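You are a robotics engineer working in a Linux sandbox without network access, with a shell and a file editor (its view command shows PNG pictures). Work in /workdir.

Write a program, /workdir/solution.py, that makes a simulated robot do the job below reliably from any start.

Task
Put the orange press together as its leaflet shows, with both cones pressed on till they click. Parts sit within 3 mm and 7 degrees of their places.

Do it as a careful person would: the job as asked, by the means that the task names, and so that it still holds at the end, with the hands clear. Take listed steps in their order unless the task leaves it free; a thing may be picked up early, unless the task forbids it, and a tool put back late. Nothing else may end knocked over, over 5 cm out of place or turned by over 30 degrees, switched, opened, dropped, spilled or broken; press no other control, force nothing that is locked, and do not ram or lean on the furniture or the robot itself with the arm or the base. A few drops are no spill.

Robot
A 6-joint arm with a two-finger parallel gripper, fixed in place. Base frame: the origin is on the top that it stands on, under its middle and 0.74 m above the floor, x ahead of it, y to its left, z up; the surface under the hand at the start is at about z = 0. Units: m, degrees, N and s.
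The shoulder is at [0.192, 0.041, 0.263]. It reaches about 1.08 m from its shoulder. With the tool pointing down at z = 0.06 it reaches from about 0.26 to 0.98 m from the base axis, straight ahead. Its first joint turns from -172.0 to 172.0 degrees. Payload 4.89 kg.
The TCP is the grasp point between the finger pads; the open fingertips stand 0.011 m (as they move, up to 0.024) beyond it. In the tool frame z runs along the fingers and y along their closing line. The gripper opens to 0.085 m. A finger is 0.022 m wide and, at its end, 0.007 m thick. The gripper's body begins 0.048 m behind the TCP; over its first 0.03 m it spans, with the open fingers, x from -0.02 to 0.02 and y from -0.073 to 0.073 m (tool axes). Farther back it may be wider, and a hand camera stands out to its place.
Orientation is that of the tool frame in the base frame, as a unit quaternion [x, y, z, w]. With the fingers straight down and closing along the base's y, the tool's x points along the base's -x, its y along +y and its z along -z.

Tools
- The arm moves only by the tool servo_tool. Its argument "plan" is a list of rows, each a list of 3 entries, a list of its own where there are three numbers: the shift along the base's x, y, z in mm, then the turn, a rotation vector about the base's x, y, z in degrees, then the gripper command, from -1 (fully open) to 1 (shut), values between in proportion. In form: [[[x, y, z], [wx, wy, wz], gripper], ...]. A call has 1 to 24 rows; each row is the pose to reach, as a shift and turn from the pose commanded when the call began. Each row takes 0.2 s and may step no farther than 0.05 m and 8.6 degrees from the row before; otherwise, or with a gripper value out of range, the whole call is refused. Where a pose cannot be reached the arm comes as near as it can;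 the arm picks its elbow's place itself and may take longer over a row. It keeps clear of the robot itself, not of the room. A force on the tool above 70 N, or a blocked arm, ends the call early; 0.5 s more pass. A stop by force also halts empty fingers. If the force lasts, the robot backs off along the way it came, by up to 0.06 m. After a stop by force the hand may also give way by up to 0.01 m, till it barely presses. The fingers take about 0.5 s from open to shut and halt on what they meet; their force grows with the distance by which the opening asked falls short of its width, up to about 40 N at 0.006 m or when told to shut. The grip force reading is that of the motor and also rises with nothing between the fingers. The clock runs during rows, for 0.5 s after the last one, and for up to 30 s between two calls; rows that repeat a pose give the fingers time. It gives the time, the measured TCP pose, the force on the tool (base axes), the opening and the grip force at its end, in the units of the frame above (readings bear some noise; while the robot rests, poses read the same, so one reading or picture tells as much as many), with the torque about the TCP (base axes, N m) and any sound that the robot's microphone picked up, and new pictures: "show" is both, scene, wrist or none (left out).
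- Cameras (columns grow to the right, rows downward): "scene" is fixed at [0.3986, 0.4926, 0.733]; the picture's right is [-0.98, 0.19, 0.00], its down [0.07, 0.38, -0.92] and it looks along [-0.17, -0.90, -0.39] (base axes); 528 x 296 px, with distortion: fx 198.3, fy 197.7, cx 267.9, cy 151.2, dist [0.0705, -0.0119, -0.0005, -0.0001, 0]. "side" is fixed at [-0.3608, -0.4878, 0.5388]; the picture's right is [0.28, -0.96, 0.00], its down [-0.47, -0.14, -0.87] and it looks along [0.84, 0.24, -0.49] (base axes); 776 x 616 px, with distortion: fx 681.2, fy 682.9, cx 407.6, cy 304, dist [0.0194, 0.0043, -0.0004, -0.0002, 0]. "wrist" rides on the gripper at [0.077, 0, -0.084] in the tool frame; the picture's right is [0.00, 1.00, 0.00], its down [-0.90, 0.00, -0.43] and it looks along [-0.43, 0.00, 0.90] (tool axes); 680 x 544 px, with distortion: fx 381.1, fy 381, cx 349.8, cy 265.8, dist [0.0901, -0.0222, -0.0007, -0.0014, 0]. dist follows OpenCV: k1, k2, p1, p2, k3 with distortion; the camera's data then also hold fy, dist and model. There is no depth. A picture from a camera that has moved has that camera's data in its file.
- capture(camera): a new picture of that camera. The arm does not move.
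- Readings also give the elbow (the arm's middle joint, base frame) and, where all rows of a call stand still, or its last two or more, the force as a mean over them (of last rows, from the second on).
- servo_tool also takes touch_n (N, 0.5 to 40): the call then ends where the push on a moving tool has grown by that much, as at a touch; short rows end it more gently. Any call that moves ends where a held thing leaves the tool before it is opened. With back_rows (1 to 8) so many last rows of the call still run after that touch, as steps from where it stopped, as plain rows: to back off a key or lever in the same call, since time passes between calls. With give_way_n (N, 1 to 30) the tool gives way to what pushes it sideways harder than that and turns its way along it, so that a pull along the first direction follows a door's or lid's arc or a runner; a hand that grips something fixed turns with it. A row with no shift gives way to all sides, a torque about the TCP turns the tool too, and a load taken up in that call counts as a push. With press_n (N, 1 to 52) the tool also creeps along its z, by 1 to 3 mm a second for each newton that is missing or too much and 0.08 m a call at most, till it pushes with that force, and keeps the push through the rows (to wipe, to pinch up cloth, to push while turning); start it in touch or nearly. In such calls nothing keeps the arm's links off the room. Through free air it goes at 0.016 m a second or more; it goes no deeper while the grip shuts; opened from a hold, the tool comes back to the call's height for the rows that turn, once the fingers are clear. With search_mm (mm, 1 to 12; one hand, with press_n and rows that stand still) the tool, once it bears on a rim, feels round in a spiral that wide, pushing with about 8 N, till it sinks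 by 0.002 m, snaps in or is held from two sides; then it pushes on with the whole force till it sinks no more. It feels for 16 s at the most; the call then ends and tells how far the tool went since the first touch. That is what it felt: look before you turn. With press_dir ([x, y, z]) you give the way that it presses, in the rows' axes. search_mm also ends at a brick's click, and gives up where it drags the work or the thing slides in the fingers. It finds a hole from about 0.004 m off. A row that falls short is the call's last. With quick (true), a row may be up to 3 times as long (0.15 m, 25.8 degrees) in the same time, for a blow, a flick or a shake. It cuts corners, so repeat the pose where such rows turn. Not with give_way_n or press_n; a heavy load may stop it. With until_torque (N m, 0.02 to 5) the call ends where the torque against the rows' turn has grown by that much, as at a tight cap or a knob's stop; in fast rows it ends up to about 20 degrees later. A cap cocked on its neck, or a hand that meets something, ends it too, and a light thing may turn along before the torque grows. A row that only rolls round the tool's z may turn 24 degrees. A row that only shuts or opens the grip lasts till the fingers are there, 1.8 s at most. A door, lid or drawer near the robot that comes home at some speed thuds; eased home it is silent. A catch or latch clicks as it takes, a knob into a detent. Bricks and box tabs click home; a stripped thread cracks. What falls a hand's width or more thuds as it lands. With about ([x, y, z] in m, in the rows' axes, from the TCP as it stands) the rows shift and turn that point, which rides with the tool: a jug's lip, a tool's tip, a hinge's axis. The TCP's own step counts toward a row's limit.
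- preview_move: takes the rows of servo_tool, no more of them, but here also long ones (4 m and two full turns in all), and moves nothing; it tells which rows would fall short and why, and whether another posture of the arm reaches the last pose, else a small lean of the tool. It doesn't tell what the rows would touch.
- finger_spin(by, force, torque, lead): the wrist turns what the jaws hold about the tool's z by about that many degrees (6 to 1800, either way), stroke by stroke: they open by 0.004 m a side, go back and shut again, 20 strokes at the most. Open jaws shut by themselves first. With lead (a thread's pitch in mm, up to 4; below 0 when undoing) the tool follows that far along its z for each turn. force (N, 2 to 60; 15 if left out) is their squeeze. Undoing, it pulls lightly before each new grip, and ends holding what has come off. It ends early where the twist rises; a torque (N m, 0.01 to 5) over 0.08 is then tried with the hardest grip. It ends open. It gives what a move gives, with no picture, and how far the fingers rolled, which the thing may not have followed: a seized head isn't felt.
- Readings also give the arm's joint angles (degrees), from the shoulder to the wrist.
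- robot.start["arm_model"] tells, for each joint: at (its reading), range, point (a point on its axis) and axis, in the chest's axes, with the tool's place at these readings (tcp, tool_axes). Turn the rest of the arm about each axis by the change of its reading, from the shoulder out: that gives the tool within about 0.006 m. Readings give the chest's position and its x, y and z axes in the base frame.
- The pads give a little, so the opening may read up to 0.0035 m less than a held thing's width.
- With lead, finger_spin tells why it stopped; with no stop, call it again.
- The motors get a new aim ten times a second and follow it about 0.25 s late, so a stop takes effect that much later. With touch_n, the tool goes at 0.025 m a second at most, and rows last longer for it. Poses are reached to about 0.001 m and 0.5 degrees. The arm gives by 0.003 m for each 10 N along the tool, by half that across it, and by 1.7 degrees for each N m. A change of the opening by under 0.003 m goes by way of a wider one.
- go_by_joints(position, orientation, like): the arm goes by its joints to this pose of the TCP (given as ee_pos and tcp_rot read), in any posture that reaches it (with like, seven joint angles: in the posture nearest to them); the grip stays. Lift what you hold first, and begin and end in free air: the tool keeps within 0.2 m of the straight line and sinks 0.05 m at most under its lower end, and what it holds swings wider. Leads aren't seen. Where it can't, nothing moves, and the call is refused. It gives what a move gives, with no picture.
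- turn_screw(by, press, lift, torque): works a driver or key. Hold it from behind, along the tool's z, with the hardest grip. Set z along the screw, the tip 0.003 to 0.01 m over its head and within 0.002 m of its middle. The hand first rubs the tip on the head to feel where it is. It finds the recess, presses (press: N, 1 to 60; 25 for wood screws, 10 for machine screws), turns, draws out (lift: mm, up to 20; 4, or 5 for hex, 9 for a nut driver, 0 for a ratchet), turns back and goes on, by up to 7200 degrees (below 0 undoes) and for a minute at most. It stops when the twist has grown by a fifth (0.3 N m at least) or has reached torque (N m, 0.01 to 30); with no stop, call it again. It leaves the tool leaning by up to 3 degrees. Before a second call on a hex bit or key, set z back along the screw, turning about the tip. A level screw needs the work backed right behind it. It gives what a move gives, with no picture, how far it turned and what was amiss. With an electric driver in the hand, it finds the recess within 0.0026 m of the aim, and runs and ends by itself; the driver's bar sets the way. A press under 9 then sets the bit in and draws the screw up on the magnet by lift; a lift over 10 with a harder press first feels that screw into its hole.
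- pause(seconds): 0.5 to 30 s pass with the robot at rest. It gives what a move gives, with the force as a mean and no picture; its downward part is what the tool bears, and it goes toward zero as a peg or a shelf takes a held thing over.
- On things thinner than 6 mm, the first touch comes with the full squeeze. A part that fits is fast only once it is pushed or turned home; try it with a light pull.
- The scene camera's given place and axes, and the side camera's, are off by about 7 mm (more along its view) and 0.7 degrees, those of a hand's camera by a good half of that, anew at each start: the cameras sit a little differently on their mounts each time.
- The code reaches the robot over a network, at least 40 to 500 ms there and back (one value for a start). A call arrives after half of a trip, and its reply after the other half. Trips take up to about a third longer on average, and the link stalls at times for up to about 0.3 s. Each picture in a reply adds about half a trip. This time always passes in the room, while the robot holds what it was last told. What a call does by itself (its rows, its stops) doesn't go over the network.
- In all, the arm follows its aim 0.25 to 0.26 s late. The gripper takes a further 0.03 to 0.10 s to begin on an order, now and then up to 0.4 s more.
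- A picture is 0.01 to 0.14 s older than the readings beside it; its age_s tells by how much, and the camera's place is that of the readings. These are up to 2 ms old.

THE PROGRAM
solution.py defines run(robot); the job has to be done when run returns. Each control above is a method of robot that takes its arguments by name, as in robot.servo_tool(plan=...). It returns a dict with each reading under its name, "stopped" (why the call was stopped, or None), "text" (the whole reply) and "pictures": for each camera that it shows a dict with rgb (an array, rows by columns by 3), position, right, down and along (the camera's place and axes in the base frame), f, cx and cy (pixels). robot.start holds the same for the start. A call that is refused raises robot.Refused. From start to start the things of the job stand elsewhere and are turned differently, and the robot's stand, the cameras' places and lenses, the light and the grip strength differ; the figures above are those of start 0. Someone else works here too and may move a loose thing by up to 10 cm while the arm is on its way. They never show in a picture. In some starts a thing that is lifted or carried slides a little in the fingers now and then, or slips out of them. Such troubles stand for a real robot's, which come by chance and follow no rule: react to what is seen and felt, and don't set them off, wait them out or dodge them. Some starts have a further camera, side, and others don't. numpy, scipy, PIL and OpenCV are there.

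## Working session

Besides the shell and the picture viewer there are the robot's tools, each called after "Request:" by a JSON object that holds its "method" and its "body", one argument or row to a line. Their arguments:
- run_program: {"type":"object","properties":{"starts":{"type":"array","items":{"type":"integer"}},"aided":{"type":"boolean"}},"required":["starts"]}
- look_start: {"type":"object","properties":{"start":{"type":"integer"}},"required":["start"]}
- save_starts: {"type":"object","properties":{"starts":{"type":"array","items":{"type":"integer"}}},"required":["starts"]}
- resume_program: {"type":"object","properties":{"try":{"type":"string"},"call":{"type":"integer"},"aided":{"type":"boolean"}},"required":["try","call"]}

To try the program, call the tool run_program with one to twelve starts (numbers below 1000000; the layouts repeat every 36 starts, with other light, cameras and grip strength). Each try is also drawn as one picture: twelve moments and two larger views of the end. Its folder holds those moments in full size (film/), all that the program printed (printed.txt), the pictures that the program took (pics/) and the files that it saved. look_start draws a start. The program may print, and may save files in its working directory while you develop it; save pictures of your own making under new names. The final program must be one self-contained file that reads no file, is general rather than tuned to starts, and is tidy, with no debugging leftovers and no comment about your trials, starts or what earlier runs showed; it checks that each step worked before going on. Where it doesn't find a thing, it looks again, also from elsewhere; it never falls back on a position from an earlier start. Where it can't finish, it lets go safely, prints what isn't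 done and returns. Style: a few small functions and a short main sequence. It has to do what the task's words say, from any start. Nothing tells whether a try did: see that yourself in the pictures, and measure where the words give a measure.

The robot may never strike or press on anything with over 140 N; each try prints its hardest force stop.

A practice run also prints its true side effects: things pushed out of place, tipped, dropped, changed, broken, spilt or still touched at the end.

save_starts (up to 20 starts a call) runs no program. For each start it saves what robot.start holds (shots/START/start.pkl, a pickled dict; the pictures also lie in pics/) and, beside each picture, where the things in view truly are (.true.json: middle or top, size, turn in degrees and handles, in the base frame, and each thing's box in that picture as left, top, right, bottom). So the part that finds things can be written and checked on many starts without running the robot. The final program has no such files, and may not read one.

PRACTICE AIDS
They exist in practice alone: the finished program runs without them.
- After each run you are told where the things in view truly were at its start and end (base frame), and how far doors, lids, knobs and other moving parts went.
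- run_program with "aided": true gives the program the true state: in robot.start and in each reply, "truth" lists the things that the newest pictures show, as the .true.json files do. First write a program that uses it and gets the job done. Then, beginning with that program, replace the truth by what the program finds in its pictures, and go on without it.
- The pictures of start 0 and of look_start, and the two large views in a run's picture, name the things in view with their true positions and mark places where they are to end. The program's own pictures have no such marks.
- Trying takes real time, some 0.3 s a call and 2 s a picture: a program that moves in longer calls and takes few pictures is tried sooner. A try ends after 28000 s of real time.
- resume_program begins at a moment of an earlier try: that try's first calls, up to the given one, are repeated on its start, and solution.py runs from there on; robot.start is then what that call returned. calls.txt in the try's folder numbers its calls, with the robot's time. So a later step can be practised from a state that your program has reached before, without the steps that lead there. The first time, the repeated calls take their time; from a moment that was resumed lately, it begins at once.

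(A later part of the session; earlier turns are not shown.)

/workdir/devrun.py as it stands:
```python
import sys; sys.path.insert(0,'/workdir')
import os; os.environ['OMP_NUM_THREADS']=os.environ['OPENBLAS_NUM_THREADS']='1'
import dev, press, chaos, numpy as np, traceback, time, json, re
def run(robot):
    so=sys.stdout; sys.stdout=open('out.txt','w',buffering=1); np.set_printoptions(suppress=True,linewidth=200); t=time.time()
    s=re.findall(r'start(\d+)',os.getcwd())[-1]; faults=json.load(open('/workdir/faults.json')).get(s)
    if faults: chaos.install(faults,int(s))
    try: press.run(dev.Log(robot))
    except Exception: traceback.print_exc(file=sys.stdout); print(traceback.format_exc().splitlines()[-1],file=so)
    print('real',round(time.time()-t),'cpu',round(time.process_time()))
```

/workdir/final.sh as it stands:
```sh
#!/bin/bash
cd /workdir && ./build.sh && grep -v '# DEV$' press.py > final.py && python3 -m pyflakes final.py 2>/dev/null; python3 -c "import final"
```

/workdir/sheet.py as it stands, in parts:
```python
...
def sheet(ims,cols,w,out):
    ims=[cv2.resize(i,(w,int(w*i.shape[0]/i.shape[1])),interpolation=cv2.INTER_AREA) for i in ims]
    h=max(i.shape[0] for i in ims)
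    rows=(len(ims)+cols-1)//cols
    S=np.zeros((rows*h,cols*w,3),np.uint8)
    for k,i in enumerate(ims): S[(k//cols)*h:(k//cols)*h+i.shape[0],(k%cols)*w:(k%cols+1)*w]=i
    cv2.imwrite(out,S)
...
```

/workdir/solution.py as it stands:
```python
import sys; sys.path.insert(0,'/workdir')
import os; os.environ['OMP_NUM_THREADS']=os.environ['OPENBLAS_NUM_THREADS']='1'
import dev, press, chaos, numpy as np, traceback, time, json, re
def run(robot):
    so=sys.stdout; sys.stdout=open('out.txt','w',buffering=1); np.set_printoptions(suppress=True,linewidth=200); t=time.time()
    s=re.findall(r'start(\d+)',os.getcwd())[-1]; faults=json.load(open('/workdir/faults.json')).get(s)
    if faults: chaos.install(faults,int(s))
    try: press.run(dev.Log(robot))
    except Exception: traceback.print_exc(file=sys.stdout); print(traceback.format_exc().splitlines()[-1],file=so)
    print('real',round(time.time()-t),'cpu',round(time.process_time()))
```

```bash
cd /workdir; cmp solution.py devrun.py && echo "solution.py is the dev wrapper"; cat faults.json; ls -d runs/04[5-9]* | tail -8; ./final.sh; diff old/final_042.py final.py
```

```text
solution.py is the dev wrapper
{}
runs/045_start229
runs/045_start230
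runs/046_start231
runs/046_start232
runs/046_start233
runs/046_start234
runs/046_start235
runs/046_start236
788c788
<     """The frames, those first at which the part's edges match best."""
---
>     """The frames, those first at which the part's edges (and the motor's orange tab) match best."""
789a790,791
>     if part is MOTOR:
>         scores += 20 * sum(view.patch(frames @ pose((61, 0, 0)), 'orange', 3, 0, 73.5)[0] for view in views)
798,799c800
<     turns = spin(np.arange(0, part.period or 1, 6 if part.period > 30 else 3))
<     return by_match(part, views, frame @ turns, blockers)[0]
---
>     return by_match(part, views, frame @ spin(np.arange(0, part.period or 1, 1.5)), blockers)[0]
1020a1022,1023
>         if not self.done:
>             return MOTOR
1291c1294
<         """Presses on the cone's tip with the fingers together."""
---
>         """Presses on the cone's tip with the fingers together; returns whether it took the whole push."""
1297c1300
<         arm.feel(shifted(tool, -9 * UP), 1.1, 22)
---
>         pushed = arm.feel(shifted(tool, -9 * UP), 1.1, 22)
1298a1302,1304
>         if 'snap' not in arm.heard:
>             print(f'No click was heard from the {self.part.name}.')
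>         return pushed
1314,1315c1320
<                     self.click()
<                     pressed = True
---
>                     pressed = self.click()
```

```bash
cd /workdir && cp final.py solution.py && cp final.py old/final_047.py && awk 'length>120' solution.py; grep -nE "DEV|open\(|pickle|/workdir|truth" solution.py; python3 -c "import ast;ast.parse(open('solution.py').read());print('ok')"
```

```text
ok
```

Request:
{"method": "run_program", "body": {
  "starts": [237,238,239,240,241,242]
}}

```text
start 237: the program ran to its end; ended at 662 s after 322 calls; force stops 0; side effects: none; picture: runs/047_start237/film.png
truly, at the start (base frame, m): press motor middle [0.529, -0.287, 0.04], turned -93.0 degrees; juice jug middle [0.708, -0.265, 0.044], turned 84.0 degrees; drive spindle middle [0.374, -0.244, 0.056], turned 179.0 degrees; pulp disc middle [0.91, -0.372, 0.019], turned -135.0 degrees; strainer basket middle [0.262, -0.447, 0.027], turned 53.0 degrees; pulp sweeper middle [0.504, -0.503, 0.013], turned 0.0 degrees; dust cover middle [0.194, -0.256, 0.053], turned 179.0 degrees; small cone middle [0.074, -0.402, 0.021], turned 176.0 degrees; large cone middle [0.956, -0.202, 0.03], turned 111.0 degrees; parts board middle [0.273, -0.327, 0.016], turned 179.0 degrees; parts board middle [0.785, -0.334, 0.004], turned 180.0 degrees; orange press leaflet middle [0.78, -0.575, 0.133], turned 180.0 degrees
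truly, at the end (base frame, m): press motor middle [0.529, -0.287, 0.04], turned -93.0 degrees; juice jug middle [0.527, -0.305, 0.104], turned -93.0 degrees; drive spindle middle [0.529, -0.287, 0.116], turned 177.0 degrees; pulp disc middle [0.529, -0.286, 0.123], turned -123.0 degrees; strainer basket middle [0.529, -0.286, 0.136], turned 79.0 degrees; pulp sweeper middle [0.53, -0.286, 0.137], turned -3.0 degrees; dust cover middle [0.53, -0.286, 0.188], turned -156.0 degrees; small cone middle [0.529, -0.287, 0.171], turned -158.0 degrees; large cone middle [0.529, -0.287, 0.179], turned 76.0 degrees; parts board middle [0.273, -0.327, 0.016], turned 179.0 degrees
Trying again: the fingers are empty.
The press is put together.

start 238: the program ran to its end; ended at 590 s after 313 calls; force stops 0; side effects: none; picture: runs/047_start238/film.png
truly, at the start (base frame, m): press motor middle [0.53, -0.334, 0.04], turned -180.0 degrees; juice jug middle [0.761, -0.22, 0.044], turned -87.0 degrees; drive spindle middle [0.363, -0.237, 0.056], turned -176.0 degrees; pulp disc middle [0.877, -0.402, 0.019], turned -178.0 degrees; strainer basket middle [0.349, -0.389, 0.027], turned -176.0 degrees; pulp sweeper middle [0.712, -0.413, 0.021], turned -158.0 degrees; dust cover middle [0.184, -0.266, 0.053], turned -176.0 degrees; small cone middle [0.151, -0.427, 0.029], turned 11.0 degrees; large cone middle [0.927, -0.285, 0.034], turned 144.0 degrees; parts board middle [0.269, -0.329, 0.016], turned -176.0 degrees
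truly, at the end (base frame, m): press motor middle [0.53, -0.334, 0.04], turned 180.0 degrees; juice jug middle [0.512, -0.334, 0.104], turned -180.0 degrees; drive spindle middle [0.53, -0.334, 0.116], turned 180.0 degrees; pulp disc middle [0.53, -0.334, 0.123], turned -180.0 degrees; strainer basket middle [0.53, -0.334, 0.136], turned -177.0 degrees; pulp sweeper middle [0.529, -0.334, 0.137], turned -179.0 degrees; dust cover middle [0.53, -0.334, 0.188], turned -146.0 degrees; small cone middle [0.53, -0.334, 0.171], turned 41.0 degrees; large cone middle [0.53, -0.334, 0.179], turned 113.0 degrees; parts board middle [0.27, -0.329, 0.016], turned -176.0 degrees
Trying again: the basket has moved.
The press is put together.

start 239: the program ran to its end; ended at 808 s after 373 calls; force stops 0; side effects: none; picture: runs/047_start239/film.png
truly, at the start (base frame, m): press motor middle [0.611, 0.138, 0.04], turned -135.0 degrees; juice jug middle [0.664, 0.413, 0.043], turned -32.0 degrees; drive spindle middle [0.429, 0.092, 0.056], turned -136.0 degrees; pulp disc middle [0.887, 0.465, 0.017], turned -92.0 degrees; strainer basket middle [0.517, -0.033, 0.027], turned -136.0 degrees; pulp sweeper middle [0.793, 0.235, 0.021], turned -150.0 degrees; dust cover middle [0.311, -0.194, 0.05], turned 148.0 degrees; small cone middle [0.354, 0.081, 0.029], turned -71.0 degrees; large cone middle [0.758, 0.537, 0.026], turned -12.0 degrees; parts board middle [0.417, -0.038, 0.016], turned -136.0 degrees
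truly, at the end (base frame, m): press motor middle [0.611, 0.138, 0.04], turned -135.0 degrees; juice jug middle [0.598, 0.126, 0.104], turned -135.0 degrees; drive spindle middle [0.611, 0.139, 0.116], turned -134.0 degrees; pulp disc middle [0.61, 0.139, 0.123], turned -106.0 degrees; strainer basket middle [0.61, 0.138, 0.136], turned -85.0 degrees; pulp sweeper middle [0.611, 0.139, 0.137], turned -132.0 degrees; dust cover middle [0.611, 0.139, 0.188], turned 163.0 degrees; small cone middle [0.611, 0.139, 0.171], turned -87.0 degrees; large cone middle [0.611, 0.139, 0.179], turned 59.0 degrees; parts board middle [0.417, -0.038, 0.016], turned -136.0 degrees
Trying again: the fingers are empty.
Trying again: the fingers are empty.
The press is put together.

start 240: the program ran to its end; ended at 611 s after 308 calls; force stops 0; side effects: none; picture: runs/047_start240/film.png
truly, at the start (base frame, m): press motor middle [0.53, -0.334, 0.04], turned 180.0 degrees; juice jug middle [0.739, -0.159, 0.044], turned 93.0 degrees; drive spindle middle [0.381, -0.29, 0.056], turned 178.0 degrees; pulp disc middle [0.936, -0.335, 0.019], turned 47.0 degrees; strainer basket middle [0.443, -0.55, 0.024], turned 170.0 degrees; pulp sweeper middle [0.692, -0.346, 0.021], turned -79.0 degrees; dust cover middle [0.201, -0.3, 0.053], turned 178.0 degrees; small cone middle [0.163, -0.488, 0.029], turned -64.0 degrees; large cone middle [0.908, -0.201, 0.034], turned -106.0 degrees; parts board middle [0.279, -0.372, 0.016], turned 178.0 degrees
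truly, at the end (base frame, m): press motor middle [0.53, -0.334, 0.04], turned 180.0 degrees; juice jug middle [0.512, -0.334, 0.104], turned 180.0 degrees; drive spindle middle [0.53, -0.334, 0.116], turned -180.0 degrees; pulp disc middle [0.531, -0.334, 0.123], turned 30.0 degrees; strainer basket middle [0.53, -0.335, 0.136], turned -159.0 degrees; pulp sweeper middle [0.531, -0.335, 0.137], turned -90.0 degrees; dust cover middle [0.53, -0.335, 0.188], turned -152.0 degrees; small cone middle [0.53, -0.334, 0.171], turned -34.0 degrees; large cone middle [0.53, -0.334, 0.179], turned -136.0 degrees; parts board middle [0.279, -0.372, 0.016], turned 178.0 degrees
Trying again: the sweeper has moved.
The press is put together.

start 241: the program ran to its end; ended at 629 s after 290 calls; force stops 0; side effects: none; picture: runs/047_start241/film.png
truly, at the start (base frame, m): press motor middle [0.543, -0.332, 0.04], turned 180.0 degrees; juice jug middle [0.762, -0.171, 0.041], turned 46.0 degrees; drive spindle middle [0.39, -0.218, 0.056], turned -179.0 degrees; pulp disc middle [0.804, -0.391, 0.019], turned 134.0 degrees; strainer basket middle [0.367, -0.37, 0.027], turned -179.0 degrees; pulp sweeper middle [0.548, -0.168, 0.013], turned -38.0 degrees; dust cover middle [0.099, -0.325, 0.05], turned -134.0 degrees; small cone middle [0.332, -0.509, 0.021], turned 154.0 degrees; large cone middle [0.94, -0.246, 0.034], turned -171.0 degrees; parts board middle [0.79, -0.343, 0.004], turned -180.0 degrees
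truly, at the end (base frame, m): press motor middle [0.544, -0.332, 0.04], turned 180.0 degrees; juice jug middle [0.525, -0.332, 0.104], turned -180.0 degrees; drive spindle middle [0.544, -0.332, 0.116], turned 180.0 degrees; pulp disc middle [0.544, -0.332, 0.123], turned 120.0 degrees; strainer basket middle [0.544, -0.333, 0.136], turned -149.0 degrees; pulp sweeper middle [0.544, -0.332, 0.137], turned -90.0 degrees; dust cover middle [0.543, -0.333, 0.188], turned -135.0 degrees; small cone middle [0.544, -0.332, 0.171], turned -177.0 degrees; large cone middle [0.544, -0.332, 0.179], turned 158.0 degrees; parts board middle [0.291, -0.305, 0.016], turned -179.0 degrees
The press is put together.

start 242: the program ran to its end; ended at 640 s after 293 calls; force stops 0; side effects: none; picture: runs/047_start242/film.png
truly, at the start (base frame, m): press motor middle [0.531, -0.321, 0.04], turned -175.0 degrees; juice jug middle [0.741, -0.181, 0.044], turned 12.0 degrees; drive spindle middle [0.375, -0.249, 0.056], turned -180.0 degrees; pulp disc middle [0.88, -0.406, 0.019], turned 176.0 degrees; strainer basket middle [0.347, -0.457, 0.027], turned -82.0 degrees; pulp sweeper middle [0.715, -0.4, 0.021], turned -164.0 degrees; dust cover middle [0.195, -0.264, 0.053], turned -180.0 degrees; small cone middle [0.159, -0.564, 0.021], turned -155.0 degrees; large cone middle [0.925, -0.212, 0.034], turned 20.0 degrees; parts board middle [0.275, -0.334, 0.016], turned -180.0 degrees
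truly, at the end (base frame, m): press motor middle [0.531, -0.321, 0.04], turned -175.0 degrees; juice jug middle [0.512, -0.323, 0.104], turned -175.0 degrees; drive spindle middle [0.53, -0.322, 0.116], turned -175.0 degrees; pulp disc middle [0.53, -0.322, 0.123], turned 155.0 degrees; strainer basket middle [0.531, -0.321, 0.136], turned -46.0 degrees; pulp sweeper middle [0.531, -0.322, 0.137], turned -175.0 degrees; dust cover middle [0.531, -0.322, 0.188], turned -145.0 degrees; small cone middle [0.53, -0.322, 0.171], turned -120.0 degrees; large cone middle [0.53, -0.322, 0.179], turned -4.0 degrees; parts board middle [0.275, -0.334, 0.016], turned -180.0 degrees
The press is put together.
```

Request:
{"method": "run_program", "body": {
  "starts": [243,244,245,246,247,248]
}}

```text
start 243: the program ran to its end; ended at 762 s after 375 calls; force stops 0; side effects: none; picture: runs/048_start243/film.png
truly, at the start (base frame, m): press motor middle [0.576, 0.103, 0.04], turned -135.0 degrees; juice jug middle [0.618, 0.354, 0.044], turned -101.0 degrees; drive spindle middle [0.38, 0.06, 0.056], turned -132.0 degrees; pulp disc middle [0.876, 0.29, 0.019], turned -135.0 degrees; strainer basket middle [0.543, -0.157, 0.024], turned -61.0 degrees; pulp sweeper middle [0.763, 0.17, 0.021], turned -115.0 degrees; dust cover middle [0.279, -0.217, 0.051], turned -9.0 degrees; small cone middle [0.46, 0.039, 0.029], turned -135.0 degrees; large cone middle [0.742, 0.464, 0.034], turned 46.0 degrees
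truly, at the end (base frame, m): press motor middle [0.576, 0.103, 0.04], turned -135.0 degrees; juice jug middle [0.563, 0.09, 0.104], turned -135.0 degrees; drive spindle middle [0.575, 0.104, 0.116], turned -45.0 degrees; pulp disc middle [0.576, 0.103, 0.123], turned -135.0 degrees; strainer basket middle [0.575, 0.104, 0.136], turned -42.0 degrees; pulp sweeper middle [0.576, 0.104, 0.137], turned -135.0 degrees; dust cover middle [0.575, 0.103, 0.188], turned 43.0 degrees; small cone middle [0.575, 0.104, 0.171], turned -93.0 degrees; large cone middle [0.575, 0.104, 0.179], turned 32.0 degrees; parts board middle [0.375, -0.071, 0.016], turned -132.0 degrees
Trying again: the fingers are empty.
Trying again: the fingers are empty.
Trying again: the fingers are empty.
The press is put together.

start 244: the program ran to its end; ended at 607 s after 319 calls; force stops 0; side effects: none; picture: runs/048_start244/film.png
truly, at the start (base frame, m): press motor middle [0.523, -0.353, 0.04], turned 179.0 degrees; juice jug middle [0.644, -0.167, 0.041], turned 0.0 degrees; drive spindle middle [0.363, -0.272, 0.056], turned -179.0 degrees; pulp disc middle [0.963, -0.374, 0.016], turned -10.0 degrees; strainer basket middle [0.331, -0.491, 0.027], turned -15.0 degrees; pulp sweeper middle [0.708, -0.413, 0.021], turned -159.0 degrees; dust cover middle [0.184, -0.29, 0.053], turned -179.0 degrees; small cone middle [0.117, -0.49, 0.029], turned -71.0 degrees; large cone middle [0.838, -0.188, 0.034], turned 119.0 degrees; parts board middle [0.265, -0.358, 0.016], turned -179.0 degrees
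truly, at the end (base frame, m): press motor middle [0.523, -0.353, 0.04], turned 179.0 degrees; juice jug middle [0.504, -0.353, 0.104], turned 179.0 degrees; drive spindle middle [0.523, -0.353, 0.116], turned 179.0 degrees; pulp disc middle [0.694, -0.381, 0.022], turned -177.0 degrees; strainer basket middle [0.331, -0.491, 0.027], turned -15.0 degrees; pulp sweeper middle [0.721, -0.413, 0.021], turned -170.0 degrees; dust cover middle [0.184, -0.29, 0.053], turned -179.0 degrees; small cone middle [0.117, -0.49, 0.029], turned -71.0 degrees; large cone middle [0.838, -0.188, 0.034], turned 119.0 degrees; parts board middle [0.265, -0.358, 0.016], turned -179.0 degrees
Trying again: the pulp disc has moved.
Trying again: the fingers are empty.
Trying again: the fingers are empty.
Trying again: the fingers are empty.
Trying again: the fingers are empty.
Trying again: the fingers are empty.
Trying again: the fingers are empty.
Trying again: the fingers are empty.
Trying again: the fingers are empty.
Trying again: the fingers are empty.
Trying again: the fingers are empty.
Trying again: the fingers are empty.
Stopped: the pulp disc could not be put on. Not in place: pulp disc, basket, sweeper, small cone, large cone, cover

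start 245: the program ran to its end; ended at 814 s after 354 calls; force stops 0; side effects: none; picture: runs/048_start245/film.png
truly, at the start (base frame, m): press motor middle [0.496, -0.024, 0.04], turned -45.0 degrees; juice jug middle [0.239, -0.043, 0.04], turned -143.0 degrees; drive spindle middle [0.532, -0.224, 0.056], turned -43.0 degrees; pulp disc middle [0.247, 0.333, 0.017], turned 137.0 degrees; strainer basket middle [0.754, -0.008, 0.019], turned -136.0 degrees; pulp sweeper middle [0.429, 0.157, 0.021], turned -28.0 degrees; dust cover middle [0.673, -0.337, 0.053], turned -43.0 degrees; small cone middle [0.833, -0.199, 0.029], turned -96.0 degrees; large cone middle [0.344, 0.248, 0.034], turned 74.0 degrees; orange press leaflet middle [0.497, 0.313, 0.133], turned -48.0 degrees; parts board middle [0.663, -0.231, 0.016], turned -43.0 degrees; parts board middle [0.315, 0.155, 0.004], turned -48.0 degrees
truly, at the end (base frame, m): press motor middle [0.496, -0.024, 0.04], turned -45.0 degrees; juice jug middle [0.509, -0.037, 0.104], turned -45.0 degrees; drive spindle middle [0.496, -0.023, 0.116], turned -45.0 degrees; pulp disc middle [0.496, -0.024, 0.123], turned 45.0 degrees; strainer basket middle [0.496, -0.025, 0.137], turned -150.0 degrees; pulp sweeper middle [0.496, -0.023, 0.137], turned -45.0 degrees; dust cover middle [0.496, -0.024, 0.188], turned -28.0 degrees; small cone middle [0.496, -0.023, 0.171], turned -85.0 degrees; large cone middle [0.496, -0.023, 0.179], turned -35.0 degrees; parts board middle [0.315, 0.155, 0.004], turned -48.0 degrees; orange press leaflet middle [0.497, 0.313, 0.133], turned -48.0 degrees
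Trying again: the fingers are empty.
Trying again: the cover has moved.
The press is put together.

start 246: the program ran to its end; ended at 547 s after 287 calls; force stops 0; side effects: none; picture: runs/048_start246/film.png
truly, at the start (base frame, m): press motor middle [0.538, -0.33, 0.04], turned -173.0 degrees; juice jug middle [0.728, -0.229, 0.044], turned -107.0 degrees; drive spindle middle [0.373, -0.297, 0.056], turned 175.0 degrees; pulp disc middle [0.883, -0.413, 0.019], turned 179.0 degrees; strainer basket middle [0.159, -0.459, 0.027], turned 170.0 degrees; pulp sweeper middle [0.718, -0.417, 0.021], turned -161.0 degrees; dust cover middle [0.274, -0.246, 0.053], turned 172.0 degrees; small cone middle [0.442, -0.15, 0.021], turned -150.0 degrees; large cone middle [0.912, -0.134, 0.026], turned -177.0 degrees; parts board middle [0.265, -0.372, 0.016], turned 175.0 degrees
truly, at the end (base frame, m): press motor middle [0.538, -0.33, 0.04], turned -173.0 degrees; juice jug middle [0.519, -0.332, 0.104], turned -173.0 degrees; drive spindle middle [0.538, -0.33, 0.116], turned -173.0 degrees; pulp disc middle [0.537, -0.33, 0.123], turned -173.0 degrees; strainer basket middle [0.537, -0.331, 0.136], turned -153.0 degrees; pulp sweeper middle [0.538, -0.33, 0.137], turned -173.0 degrees; dust cover middle [0.537, -0.331, 0.188], turned 178.0 degrees; small cone middle [0.538, -0.33, 0.171], turned -173.0 degrees; large cone middle [0.538, -0.33, 0.179], turned 160.0 degrees; parts board middle [0.265, -0.372, 0.016], turned 175.0 degrees
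The press is put together.

start 247: the program ran to its end; ended at 603 s after 326 calls; force stops 0; side effects: none; picture: runs/048_start247/film.png
truly, at the start (base frame, m): press motor middle [0.53, -0.334, 0.04], turned 180.0 degrees; juice jug middle [0.73, -0.254, 0.044], turned 178.0 degrees; drive spindle middle [0.36, -0.212, 0.056], turned -177.0 degrees; pulp disc middle [0.925, -0.366, 0.019], turned 171.0 degrees; strainer basket middle [0.293, -0.47, 0.025], turned 85.0 degrees; pulp sweeper middle [0.708, -0.408, 0.021], turned -162.0 degrees; dust cover middle [0.18, -0.295, 0.053], turned 95.0 degrees; small cone middle [0.152, -0.452, 0.029], turned -12.0 degrees; large cone middle [0.92, -0.194, 0.034], turned -176.0 degrees
truly, at the end (base frame, m): press motor middle [0.53, -0.334, 0.04], turned 180.0 degrees; juice jug middle [0.512, -0.334, 0.104], turned -180.0 degrees; drive spindle middle [0.53, -0.334, 0.116], turned -179.0 degrees; pulp disc middle [0.53, -0.334, 0.123], turned 151.0 degrees; strainer basket middle [0.53, -0.334, 0.136], turned 114.0 degrees; pulp sweeper middle [0.529, -0.334, 0.137], turned -178.0 degrees; dust cover middle [0.53, -0.334, 0.188], turned 125.0 degrees; small cone middle [0.53, -0.334, 0.171], turned 19.0 degrees; large cone middle [0.53, -0.334, 0.179], turned 155.0 degrees; parts board middle [0.264, -0.302, 0.016], turned -177.0 degrees
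Trying again: the basket has moved.
The press is put together.

start 248: the program ran to its end; ended at 569 s after 306 calls; force stops 0; side effects: none; picture: runs/048_start248/film.png
truly, at the start (base frame, m): press motor middle [0.53, -0.334, 0.04], turned 180.0 degrees; juice jug middle [0.702, -0.218, 0.044], turned 91.0 degrees; drive spindle middle [0.371, -0.295, 0.056], turned 177.0 degrees; pulp disc middle [0.916, -0.382, 0.019], turned -30.0 degrees; strainer basket middle [0.421, -0.517, 0.026], turned 171.0 degrees; pulp sweeper middle [0.76, -0.396, 0.021], turned 18.0 degrees; dust cover middle [0.19, -0.3, 0.053], turned 177.0 degrees; small cone middle [0.183, -0.474, 0.029], turned 145.0 degrees; large cone middle [0.948, -0.209, 0.032], turned 94.0 degrees; parts board middle [0.266, -0.374, 0.016], turned 177.0 degrees
truly, at the end (base frame, m): press motor middle [0.53, -0.334, 0.04], turned 180.0 degrees; juice jug middle [0.512, -0.334, 0.104], turned -180.0 degrees; drive spindle middle [0.53, -0.334, 0.116], turned -179.0 degrees; pulp disc middle [0.53, -0.333, 0.123], turned -30.0 degrees; strainer basket middle [0.53, -0.334, 0.136], turned -159.0 degrees; pulp sweeper middle [0.53, -0.334, 0.137], turned 1.0 degrees; dust cover middle [0.531, -0.334, 0.188], turned -153.0 degrees; small cone middle [0.53, -0.334, 0.171], turned 175.0 degrees; large cone middle [0.53, -0.334, 0.179], turned 35.0 degrees; parts board middle [0.266, -0.374, 0.016], turned 177.0 degrees
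Trying again: the sweeper has moved.
The press is put together.
```

View /workdir/runs/048_start244/film.png

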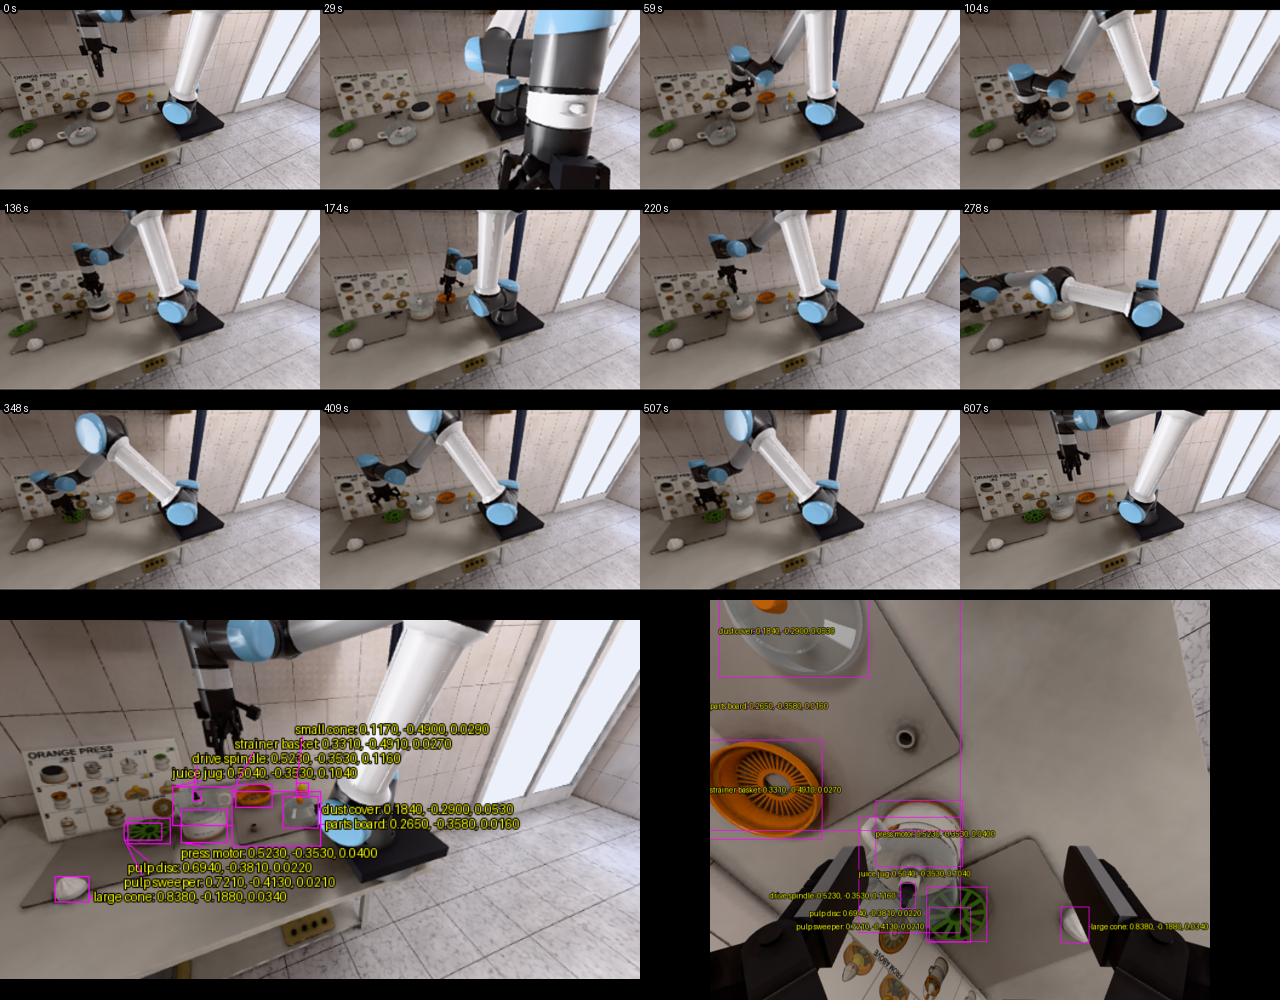

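```bash
cd /workdir && ls runs/048_start244/pics | tr '\n' ' ' | cut -c1-3000; echo; sed -n '95,175p' runs/048_start244/calls.txt | tr '\n' ';'
```

```text
000_scene.json 000_scene.png 000_side.json 000_side.png 000_wrist.json 000_wrist.png 002_wrist.json 002_wrist.png 005_wrist.json 005_wrist.png 007_wrist.json 007_wrist.png 010_wrist.json 010_wrist.png 012_wrist.json 012_wrist.png 015_wrist.json 015_wrist.png 018_wrist.json 018_wrist.png 020_wrist.json 020_wrist.png 023_wrist.json 023_wrist.png 025_wrist.json 025_wrist.png 028_wrist.json 028_wrist.png 030_wrist.json 030_wrist.png 034_wrist.json 034_wrist.png 038_wrist.json 038_wrist.png 041_wrist.json 041_wrist.png 045_wrist.json 045_wrist.png 049_wrist.json 049_wrist.png 053_wrist.json 053_wrist.png 057_wrist.json 057_wrist.png 070_wrist.json 070_wrist.png 082_wrist.json 082_wrist.png 086_wrist.json 086_wrist.png 090_wrist.json 090_wrist.png 093_wrist.json 093_wrist.png 097_wrist.json 097_wrist.png 106_wrist.json 106_wrist.png 122_wrist.json 122_wrist.png 125_wrist.json 125_wrist.png 129_wrist.json 129_wrist.png 132_wrist.json 132_wrist.png 135_wrist.json 135_wrist.png 141_wrist.json 141_wrist.png 144_wrist.json 144_wrist.png 147_wrist.json 147_wrist.png 151_wrist.json 151_wrist.png 154_wrist.json 154_wrist.png 157_wrist.json 157_wrist.png 161_wrist.json 161_wrist.png 175_wrist.json 175_wrist.png 178_wrist.json 178_wrist.png 182_wrist.json 182_wrist.png 185_wrist.json 185_wrist.png 188_wrist.json 188_wrist.png 192_wrist.json 192_wrist.png 195_wrist.json 195_wrist.png 207_wrist.json 207_wrist.png 210_wrist.json 210_wrist.png 214_wrist.json 214_wrist.png 223_wrist.json 223_wrist.png 226_wrist.json 226_wrist.png 230_wrist.json 230_wrist.png 239_wrist.json 239_wrist.png 243_wrist.json 243_wrist.png 246_wrist.json 246_wrist.png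 258_wrist.json 258_wrist.png 261_wrist.json 261_wrist.png 264_wrist.json 264_wrist.png 273_wrist.json 273_wrist.png 276_wrist.json 276_wrist.png 280_wrist.json 280_wrist.png 291_wrist.json 291_wrist.png 294_wrist.json 294_wrist.png 297_wrist.json 297_wrist.png 309_wrist.json 309_wrist.png 312_wrist.json 312_wrist.png 315_wrist.json 315_wrist.png 327_wrist.json 327_wrist.png 330_wrist.json 330_wrist.png 333_wrist.json 333_wrist.png 344_wrist.json 344_wrist.png 347_wrist.json 347_wrist.png 350_wrist.json 350_wrist.png 

95 217.9 s servo_tool;96 219.8 s servo_tool;97 220.5 s preview_move;98 223.4 s servo_tool;99 224.5 s servo_tool;100 225.3 s preview_move;101 228.2 s servo_tool;102 229.4 s servo_tool;103 231.4 s preview_move;104 234.6 s servo_tool;105 235.7 s servo_tool;106 236.4 s preview_move;107 238.9 s servo_tool;108 240.1 s servo_tool;109 243.1 s preview_move;110 244.4 s servo_tool;111 245.5 s servo_tool;112 246.7 s servo_tool;113 248.4 s servo_tool;114 248.9 s preview_move;115 251.4 s servo_tool;116 252.5 s servo_tool;117 253.3 s preview_move;118 255.8 s servo_tool;119 257.0 s servo_tool;120 259.3 s preview_move;121 261.5 s servo_tool;122 262.6 s servo_tool;123 263.3 s preview_move;124 265.6 s servo_tool;125 266.8 s servo_tool;126 269.4 s preview_move;127 271.3 s servo_tool;128 272.4 s servo_tool;129 273.1 s preview_move;130 274.2 s servo_tool;131 275.4 s servo_tool;132 278.4 s preview_move;133 279.9 s servo_tool;134 281.1 s servo_tool;135 282.4 s servo_tool;136 283.3 s servo_tool;137 284.3 s servo_tool;138 288.0 s servo_tool;139 289.7 s servo_tool;140 291.4 s servo_tool;141 296.6 s servo_tool;142 299.2 s servo_tool;143 300.6 s servo_tool;144 302.3 s servo_tool;145 302.8 s preview_move;146 304.9 s servo_tool;147 306.0 s servo_tool;148 306.6 s preview_move;149 309.6 s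 servo_tool;150 310.7 s servo_tool;151 313.0 s preview_move;152 315.9 s servo_tool;153 317.0 s servo_tool;154 317.7 s preview_move;155 320.7 s servo_tool;156 321.9 s servo_tool;157 326.1 s preview_move;158 329.0 s servo_tool;159 330.2 s servo_tool;160 330.8 s preview_move;161 333.7 s servo_tool;162 334.9 s servo_tool;163 337.5 s preview_move;164 339.2 s servo_tool;165 340.4 s servo_tool;166 341.8 s servo_tool;167 342.7 s servo_tool;168 343.6 s servo_tool;169 344.5 s servo_tool;170 348.2 s servo_tool;171 349.6 s servo_tool;172 351.0 s servo_tool;173 352.7 s servo_tool;174 353.3 s preview_move;175 356.4 s servo_tool;
```

```bash
cd /workdir && python3 - <<'EOF'
import cv2,sheet
ims=[]
for n in (161,188,192,195,207,350):
    i=cv2.imread(f'runs/048_start244/pics/{n:03d}_wrist.png'); cv2.putText(i,str(n),(10,30),0,1,(0,0,255),2); ims.append(i)
sheet.sheet(ims,3,600,'a.png')
EOF
```

```text
(no output)
```

View /workdir/a.png

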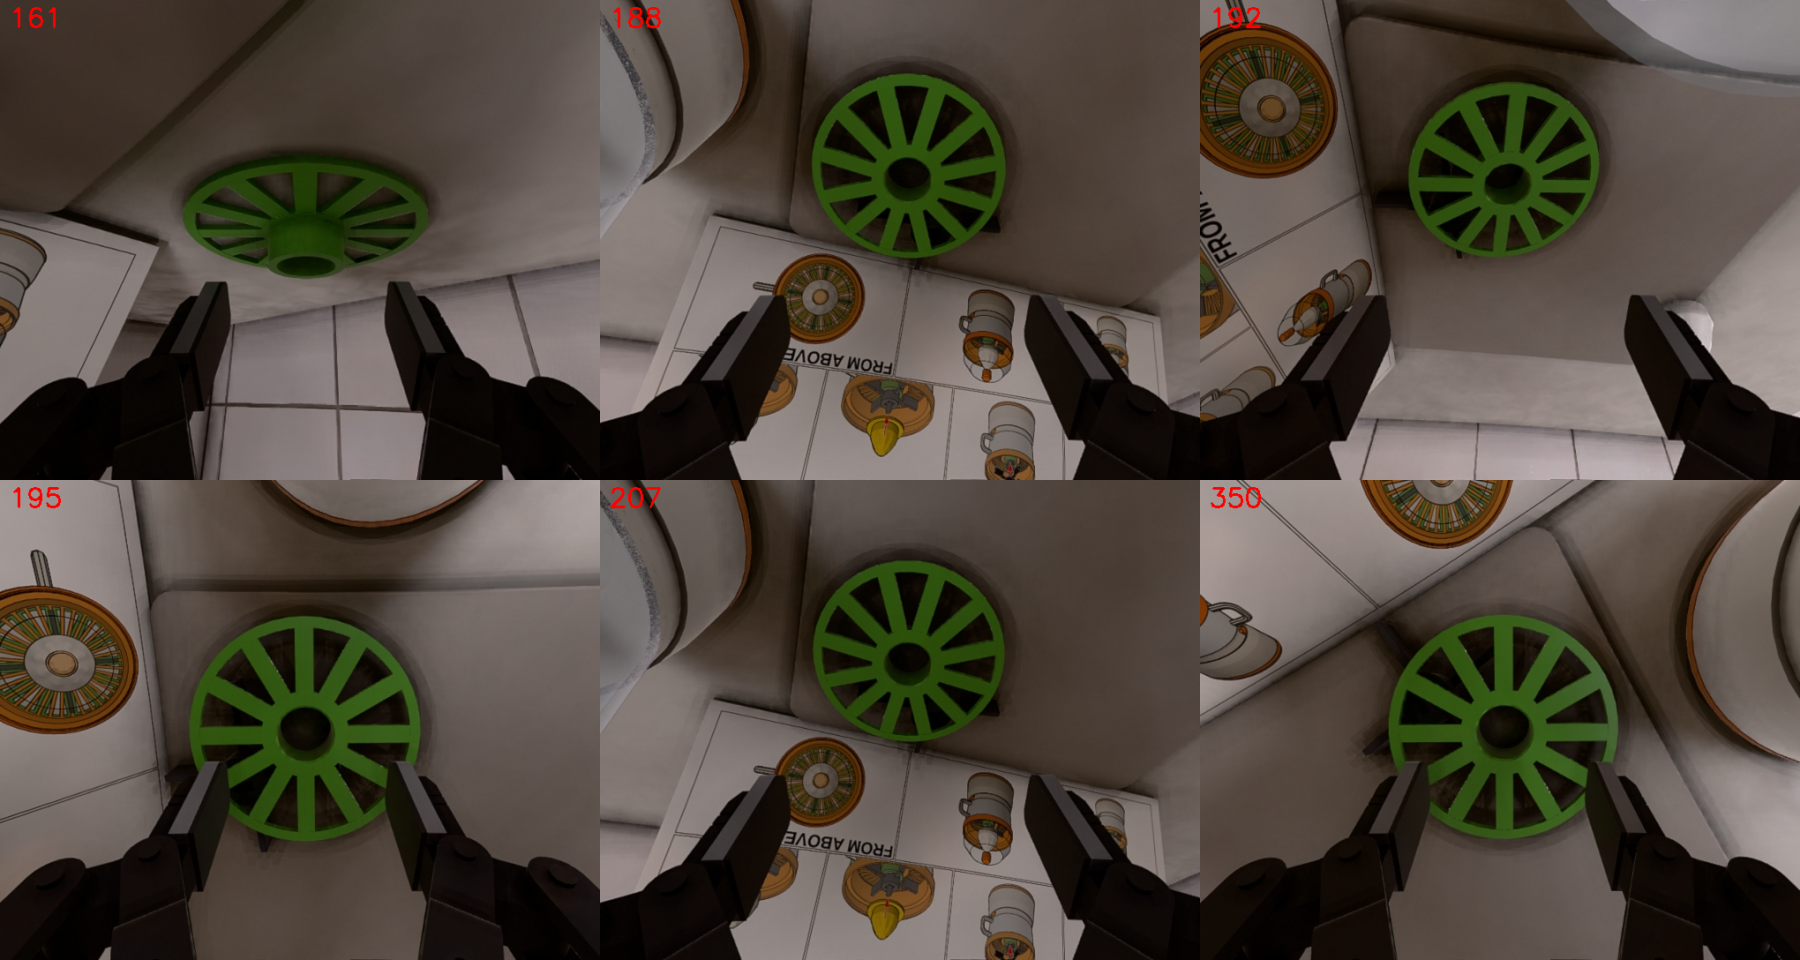

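```bash
cd /workdir; for d in runs/02[5-9]* runs/0[34]*; do f=$d/out.txt; [ -f $f ] || f=$d/printed.txt; s=$(grep -h "^Stopped" $f | cut -c1-60); fa=$(grep -c "FAULT" $f); n=$(grep -cE "fingers are empty|left the tool" $f); [ -n "$s" ] && echo "$d fault=$fa empties=$n $s"; done; echo; python3 - <<'EOF'
import glob,os,re
tot=sl=0
for d in sorted(glob.glob('runs/02[5-9]*')+glob.glob('runs/0[34]*')):
    f=d+'/out.txt' if os.path.exists(d+'/out.txt') else d+'/printed.txt'
    t=open(f).read()
    if 'FAULT' in t or 'let go [' in t: continue
    tot+=1; sl+=min(3,len(re.findall('fingers are empty|left the tool',t)))
print('natural runs',tot,'slips about',sl)
EOF
cat chaos.py mk.py
```

```text
runs/027_start125 fault=0 empties=2 Stopped: the large cone could not be put on. Not in place: l
runs/027_start128 fault=0 empties=0 Stopped: the small cone could not be put on. Not in place: s
runs/033_start165 fault=0 empties=0 Stopped: the hand cannot get there. Not in place: jug, spind
runs/035_start172 fault=0 empties=0 Stopped: the pulp disc could not be put on. Not in place: pu
runs/035_start174 fault=0 empties=1 Stopped: the large cone was not found. Not in place: large c
runs/037_start180 fault=3 empties=5 Stopped: the basket was not found. Not in place: basket, swe
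runs/037_start181 fault=1 empties=1 Stopped: the jug was not found. Not in place: jug, spindle, 
runs/037_start182 fault=1 empties=1 Stopped: the jug was not found. Not in place: jug, spindle, 
runs/037_start183 fault=1 empties=1 Stopped: the jug was not found. Not in place: jug, spindle, 
runs/037_start184 fault=4 empties=4 Stopped: the large cone was not found. Not in place: large c
runs/038_start186 fault=3 empties=3 Stopped: the basket was not found. Not in place: basket, swe
runs/038_start187 fault=2 empties=13 Stopped: the pulp disc could not be put on. Not in place: pu
runs/038_start189 fault=1 empties=1 Stopped: the jug was not found. Not in place: jug, spindle, 
runs/038_start190 fault=3 empties=4 Stopped: the small cone could not be put on. Not in place: s
runs/038_start191 fault=5 empties=5 Stopped: the cover was not found. Not in place: cover
runs/040_start202 fault=0 empties=1 Stopped: the cover was not found. Not in place: cover
runs/041_start174 fault=0 empties=1 Stopped: the large cone was not found. Not in place: large c
runs/048_start244 fault=0 empties=11 Stopped: the pulp disc could not be put on. Not in place: pu

natural runs 91 slips about 35
"""Practice only: injects faults into press.Fitting."""
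import numpy as np, press
from press import *
def install(faults, seed):
    rng=np.random.default_rng(seed); F=press.Fitting; place,seating=F.place,F.seating
    def drop(s):
        s.arm.grip(s.grip.width+14); s.arm.move(s.arm.straight(shifted(hover(s.grip,s.arm.tool),UP*15),10)) if s.low else None; s.arm.grip(0) if not s.low else None
        if s.low: s.arm.grip(0)
    def myplace(s):
        todo=faults.get(s.part.name,[]); f=todo.pop(0) if todo else None; arm=s.arm; s.err=np.zeros(3); s.low=False
        if f: print('FAULT',f)
        if f=='topple':
            s.low=True; b=s.bench; o=b.stood[s.part]; m=b.at[MOTOR][:3,3]
            for k in range(3000):
                at=(o+(m-o)*rng.uniform(0,0.8))*(1,1,0)+np.r_[rng.uniform(-90,90,2),(rng.uniform(125,150) if s.part is SPINDLE else rng.uniform(60,110))]
                g=pointing(rng.uniform(0,360),rng.choice([-1,1])*(25 if s.part is SPINDLE else rng.uniform(68,85)),at)
                c=clearance(np.array([g,shifted(hover(s.grip,g),UP*15)]),np.vstack([hand_balls(70),load_balls(s.part,s.held)]),b.room()).min()
                if c>15 and reachable(g) and reachable(hover(s.grip,g)) and gaps(at[None]*(1,1,0),40,b.posts())>0 and arm.can_follow(b.way_to(g,load_balls(s.part,s.held))): break
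            else: print('no topple pose'); return place(s)
            print('topple at',at.round()); s.carry(g); drop(s)
        if f=='late':
            tool,clear=s.seating(False); a=rng.uniform(0,6.3); r=rng.uniform(8,45); print('off',round(r))
            s.carry(shifted(tool,UP*(clear+28)+r*np.array([np.cos(a),np.sin(a),0]))); drop(s)
        if f=='high':
            tool,clear=s.seating(False); s.carry(shifted(tool,UP*(clear+28))); arm.settle(shifted(tool,UP*(clear+10))); arm.feel(shifted(tool,UP*12),2,2); drop(s)
        if f=='press':
            a=rng.uniform(0,6.3); r=rng.uniform(20,70); print('off',round(r)); m=s.bench.at[MOTOR]
            s.bench.at[MOTOR]=shifted(m@spin(rng.uniform(-20,20)),r*np.array([np.cos(a),np.sin(a),0]))
        if f in ('slip','near'):
            tool,clear=s.seating(False); path=s.bench.way_to(shifted(tool,UP*(clear+28)),load_balls(s.part,s.held)); i=int(rng.integers(len(path)//4,len(path)+1))
            if f=='near': i=int(np.argmax(norm((path@s.held-s.bench.at[MOTOR])[:,:2,3])<rng.uniform(35,150)))
            if i>6: arm.move(path[:i-6])
            rows=arm.rows([*path,path[-1],path[-1]][max(0,i-6):i+2])
            for r in rows[-2:]: r[2]=1-2*min(85,s.grip.width+16)/85
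            arm.reply=arm.robot.servo_tool(plan=rows); print('dropped at',(arm.tool@s.held)[:3,3].round(),'from press',norm((arm.tool@s.held-s.bench.at[MOTOR])[:2,3]).round()); arm.opening=0; arm.reply['width']=0
            raise Failed('the fingers are empty')
        if f=='noclick':
            tool,clear=s.seating(False); s.carry(shifted(tool,UP*(clear+28))); s.sight(); tool,clear=s.seating(True); arm.settle(shifted(tool,UP*(clear+10)))
            arm.feel(shifted(tool,UP*rng.uniform(4,7)),1,1.5); print('let go',(arm.tool-tool)[:3,3].round(1),arm.heard); return s.release()
        if isinstance(f,(int,float)):
            a=rng.uniform(0,6.3); s.err=f*np.array([np.cos(a),np.sin(a),0])
        return place(s)
    def myseating(s,steady):
        t,c=seating(s,steady); return shifted(t,getattr(s,'err',0*UP)),c
    F.place,F.seating=myplace,myseating
import sys,json,random
N=['jug','spindle','pulp disc','basket','sweeper','small cone','large cone','cover']
F={}
for s in sys.argv[3:]:
    random.seed(int(s)); P=[float(x) for x in sys.argv[2].split(',')]; F[s]={n:[sys.argv[1]] for n,p in zip(N,P) if random.random()<p}
json.dump(F,open('faults.json','w')); print({k:[n[:3] for n in v] for k,v in F.items()})
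```

```bash
cd /workdir && python3 - <<'EOF'
import ast,re,collections
s=open('solution.py').read(); t=ast.parse(s)
names=set()
for n in ast.walk(t):
    if isinstance(n,(ast.FunctionDef,ast.ClassDef)): names.add(n.name)
    if isinstance(n,(ast.Import,ast.ImportFrom)): names|={(a.asname or a.name) for a in n.names}
for n in t.body:
    if isinstance(n,ast.Assign):
        for x in ast.walk(n.targets[0]):
            if isinstance(x,ast.Name): names.add(x.id)
c=collections.Counter(re.findall(r'\w+',s))
print('used once:',[n for n in names if c[n]<2])
for f in ast.walk(t):
    if isinstance(f,ast.FunctionDef):
        st={x.id for x in ast.walk(f) if isinstance(x,ast.Name) and isinstance(x.ctx,ast.Store)}|{a.arg for a in f.args.args}
        ld={x.id for x in ast.walk(f) if isinstance(x,ast.Name) and isinstance(x.ctx,ast.Load)}
        u=st-ld-{'_','self'}
        if u: print(f.name,u)
L=sorted(((f.end_lineno-f.lineno+1,f.name) for f in ast.walk(t) if isinstance(f,ast.FunctionDef)),reverse=True)
print(len(L),L[:6])
EOF
grep -n "#" solution.py | grep -v "\-\-\-\-" | cut -c1-150; cmp solution.py old/final_047.py && echo same
```

```text
used once: ['run', '__add__']
140 [(31, 'refine'), (25, 'sightings'), (22, 'complete'), (21, 'lathe'), (21, 'grasps'), (20, 'pick')]
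93:MAST = (-85, -170, 45, 1000)    # on the robot's stand: x, y, radius, top
94:OPEN, EMPTY = 85., 1.5      # the widest opening, and one that holds nothing
445:    seat: float         # height of its underside in the finished press
446:    period: float       # the turn after which it looks the same; 0 if it is round
447:    patch: tuple        # a colour, the radii of a ring that has it and of one that hasn't, and their height
449:    bulk: tuple = ()    # cylinders (x, radius, top) that hold it, where one would be too coarse
450:    topple: float = 0   # the tilt at which it lies when it has fallen over
451:    rights: float = 0   # a tilt from which it falls back on its foot
693:LIKELY, SURE = 0.27, 0.42       # qualities of fit
870:    height: float       # of the fingertips on the part
873:    lean: int           # how far the fingers may slant against the part's axis
874:    offset: float = 0   # from the part's axis, along the closing line
888:NEVER = 1000            # the cost of what cannot be done
921:    unhandy = np.clip(outward * (norm((spot - SHOULDER)[:, :2]) - 600) / 12, 0, 15)     # a tip that is hard to get at
1000:        self.at = {}            # the poses of the motor and of the loose parts
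1001:        self.done = []          # the parts that are in place
1002:        self.holder = []        # the spindle's holder, as a post
1003:        self.stood = {}         # where things stood at first: the area that is known to be open
1004:        self.met = {}           # where things were last measured
1156:        self.held = None        # the part's pose in the tool frame while the hand has it
1157:        self.origin = None      # where it stands, or would be put back
1158:        self.tried = []         # the grasps so far
samegrep: warning: stray \ before -
grep: warning: stray \ before -
grep: warning: stray \ before -
```

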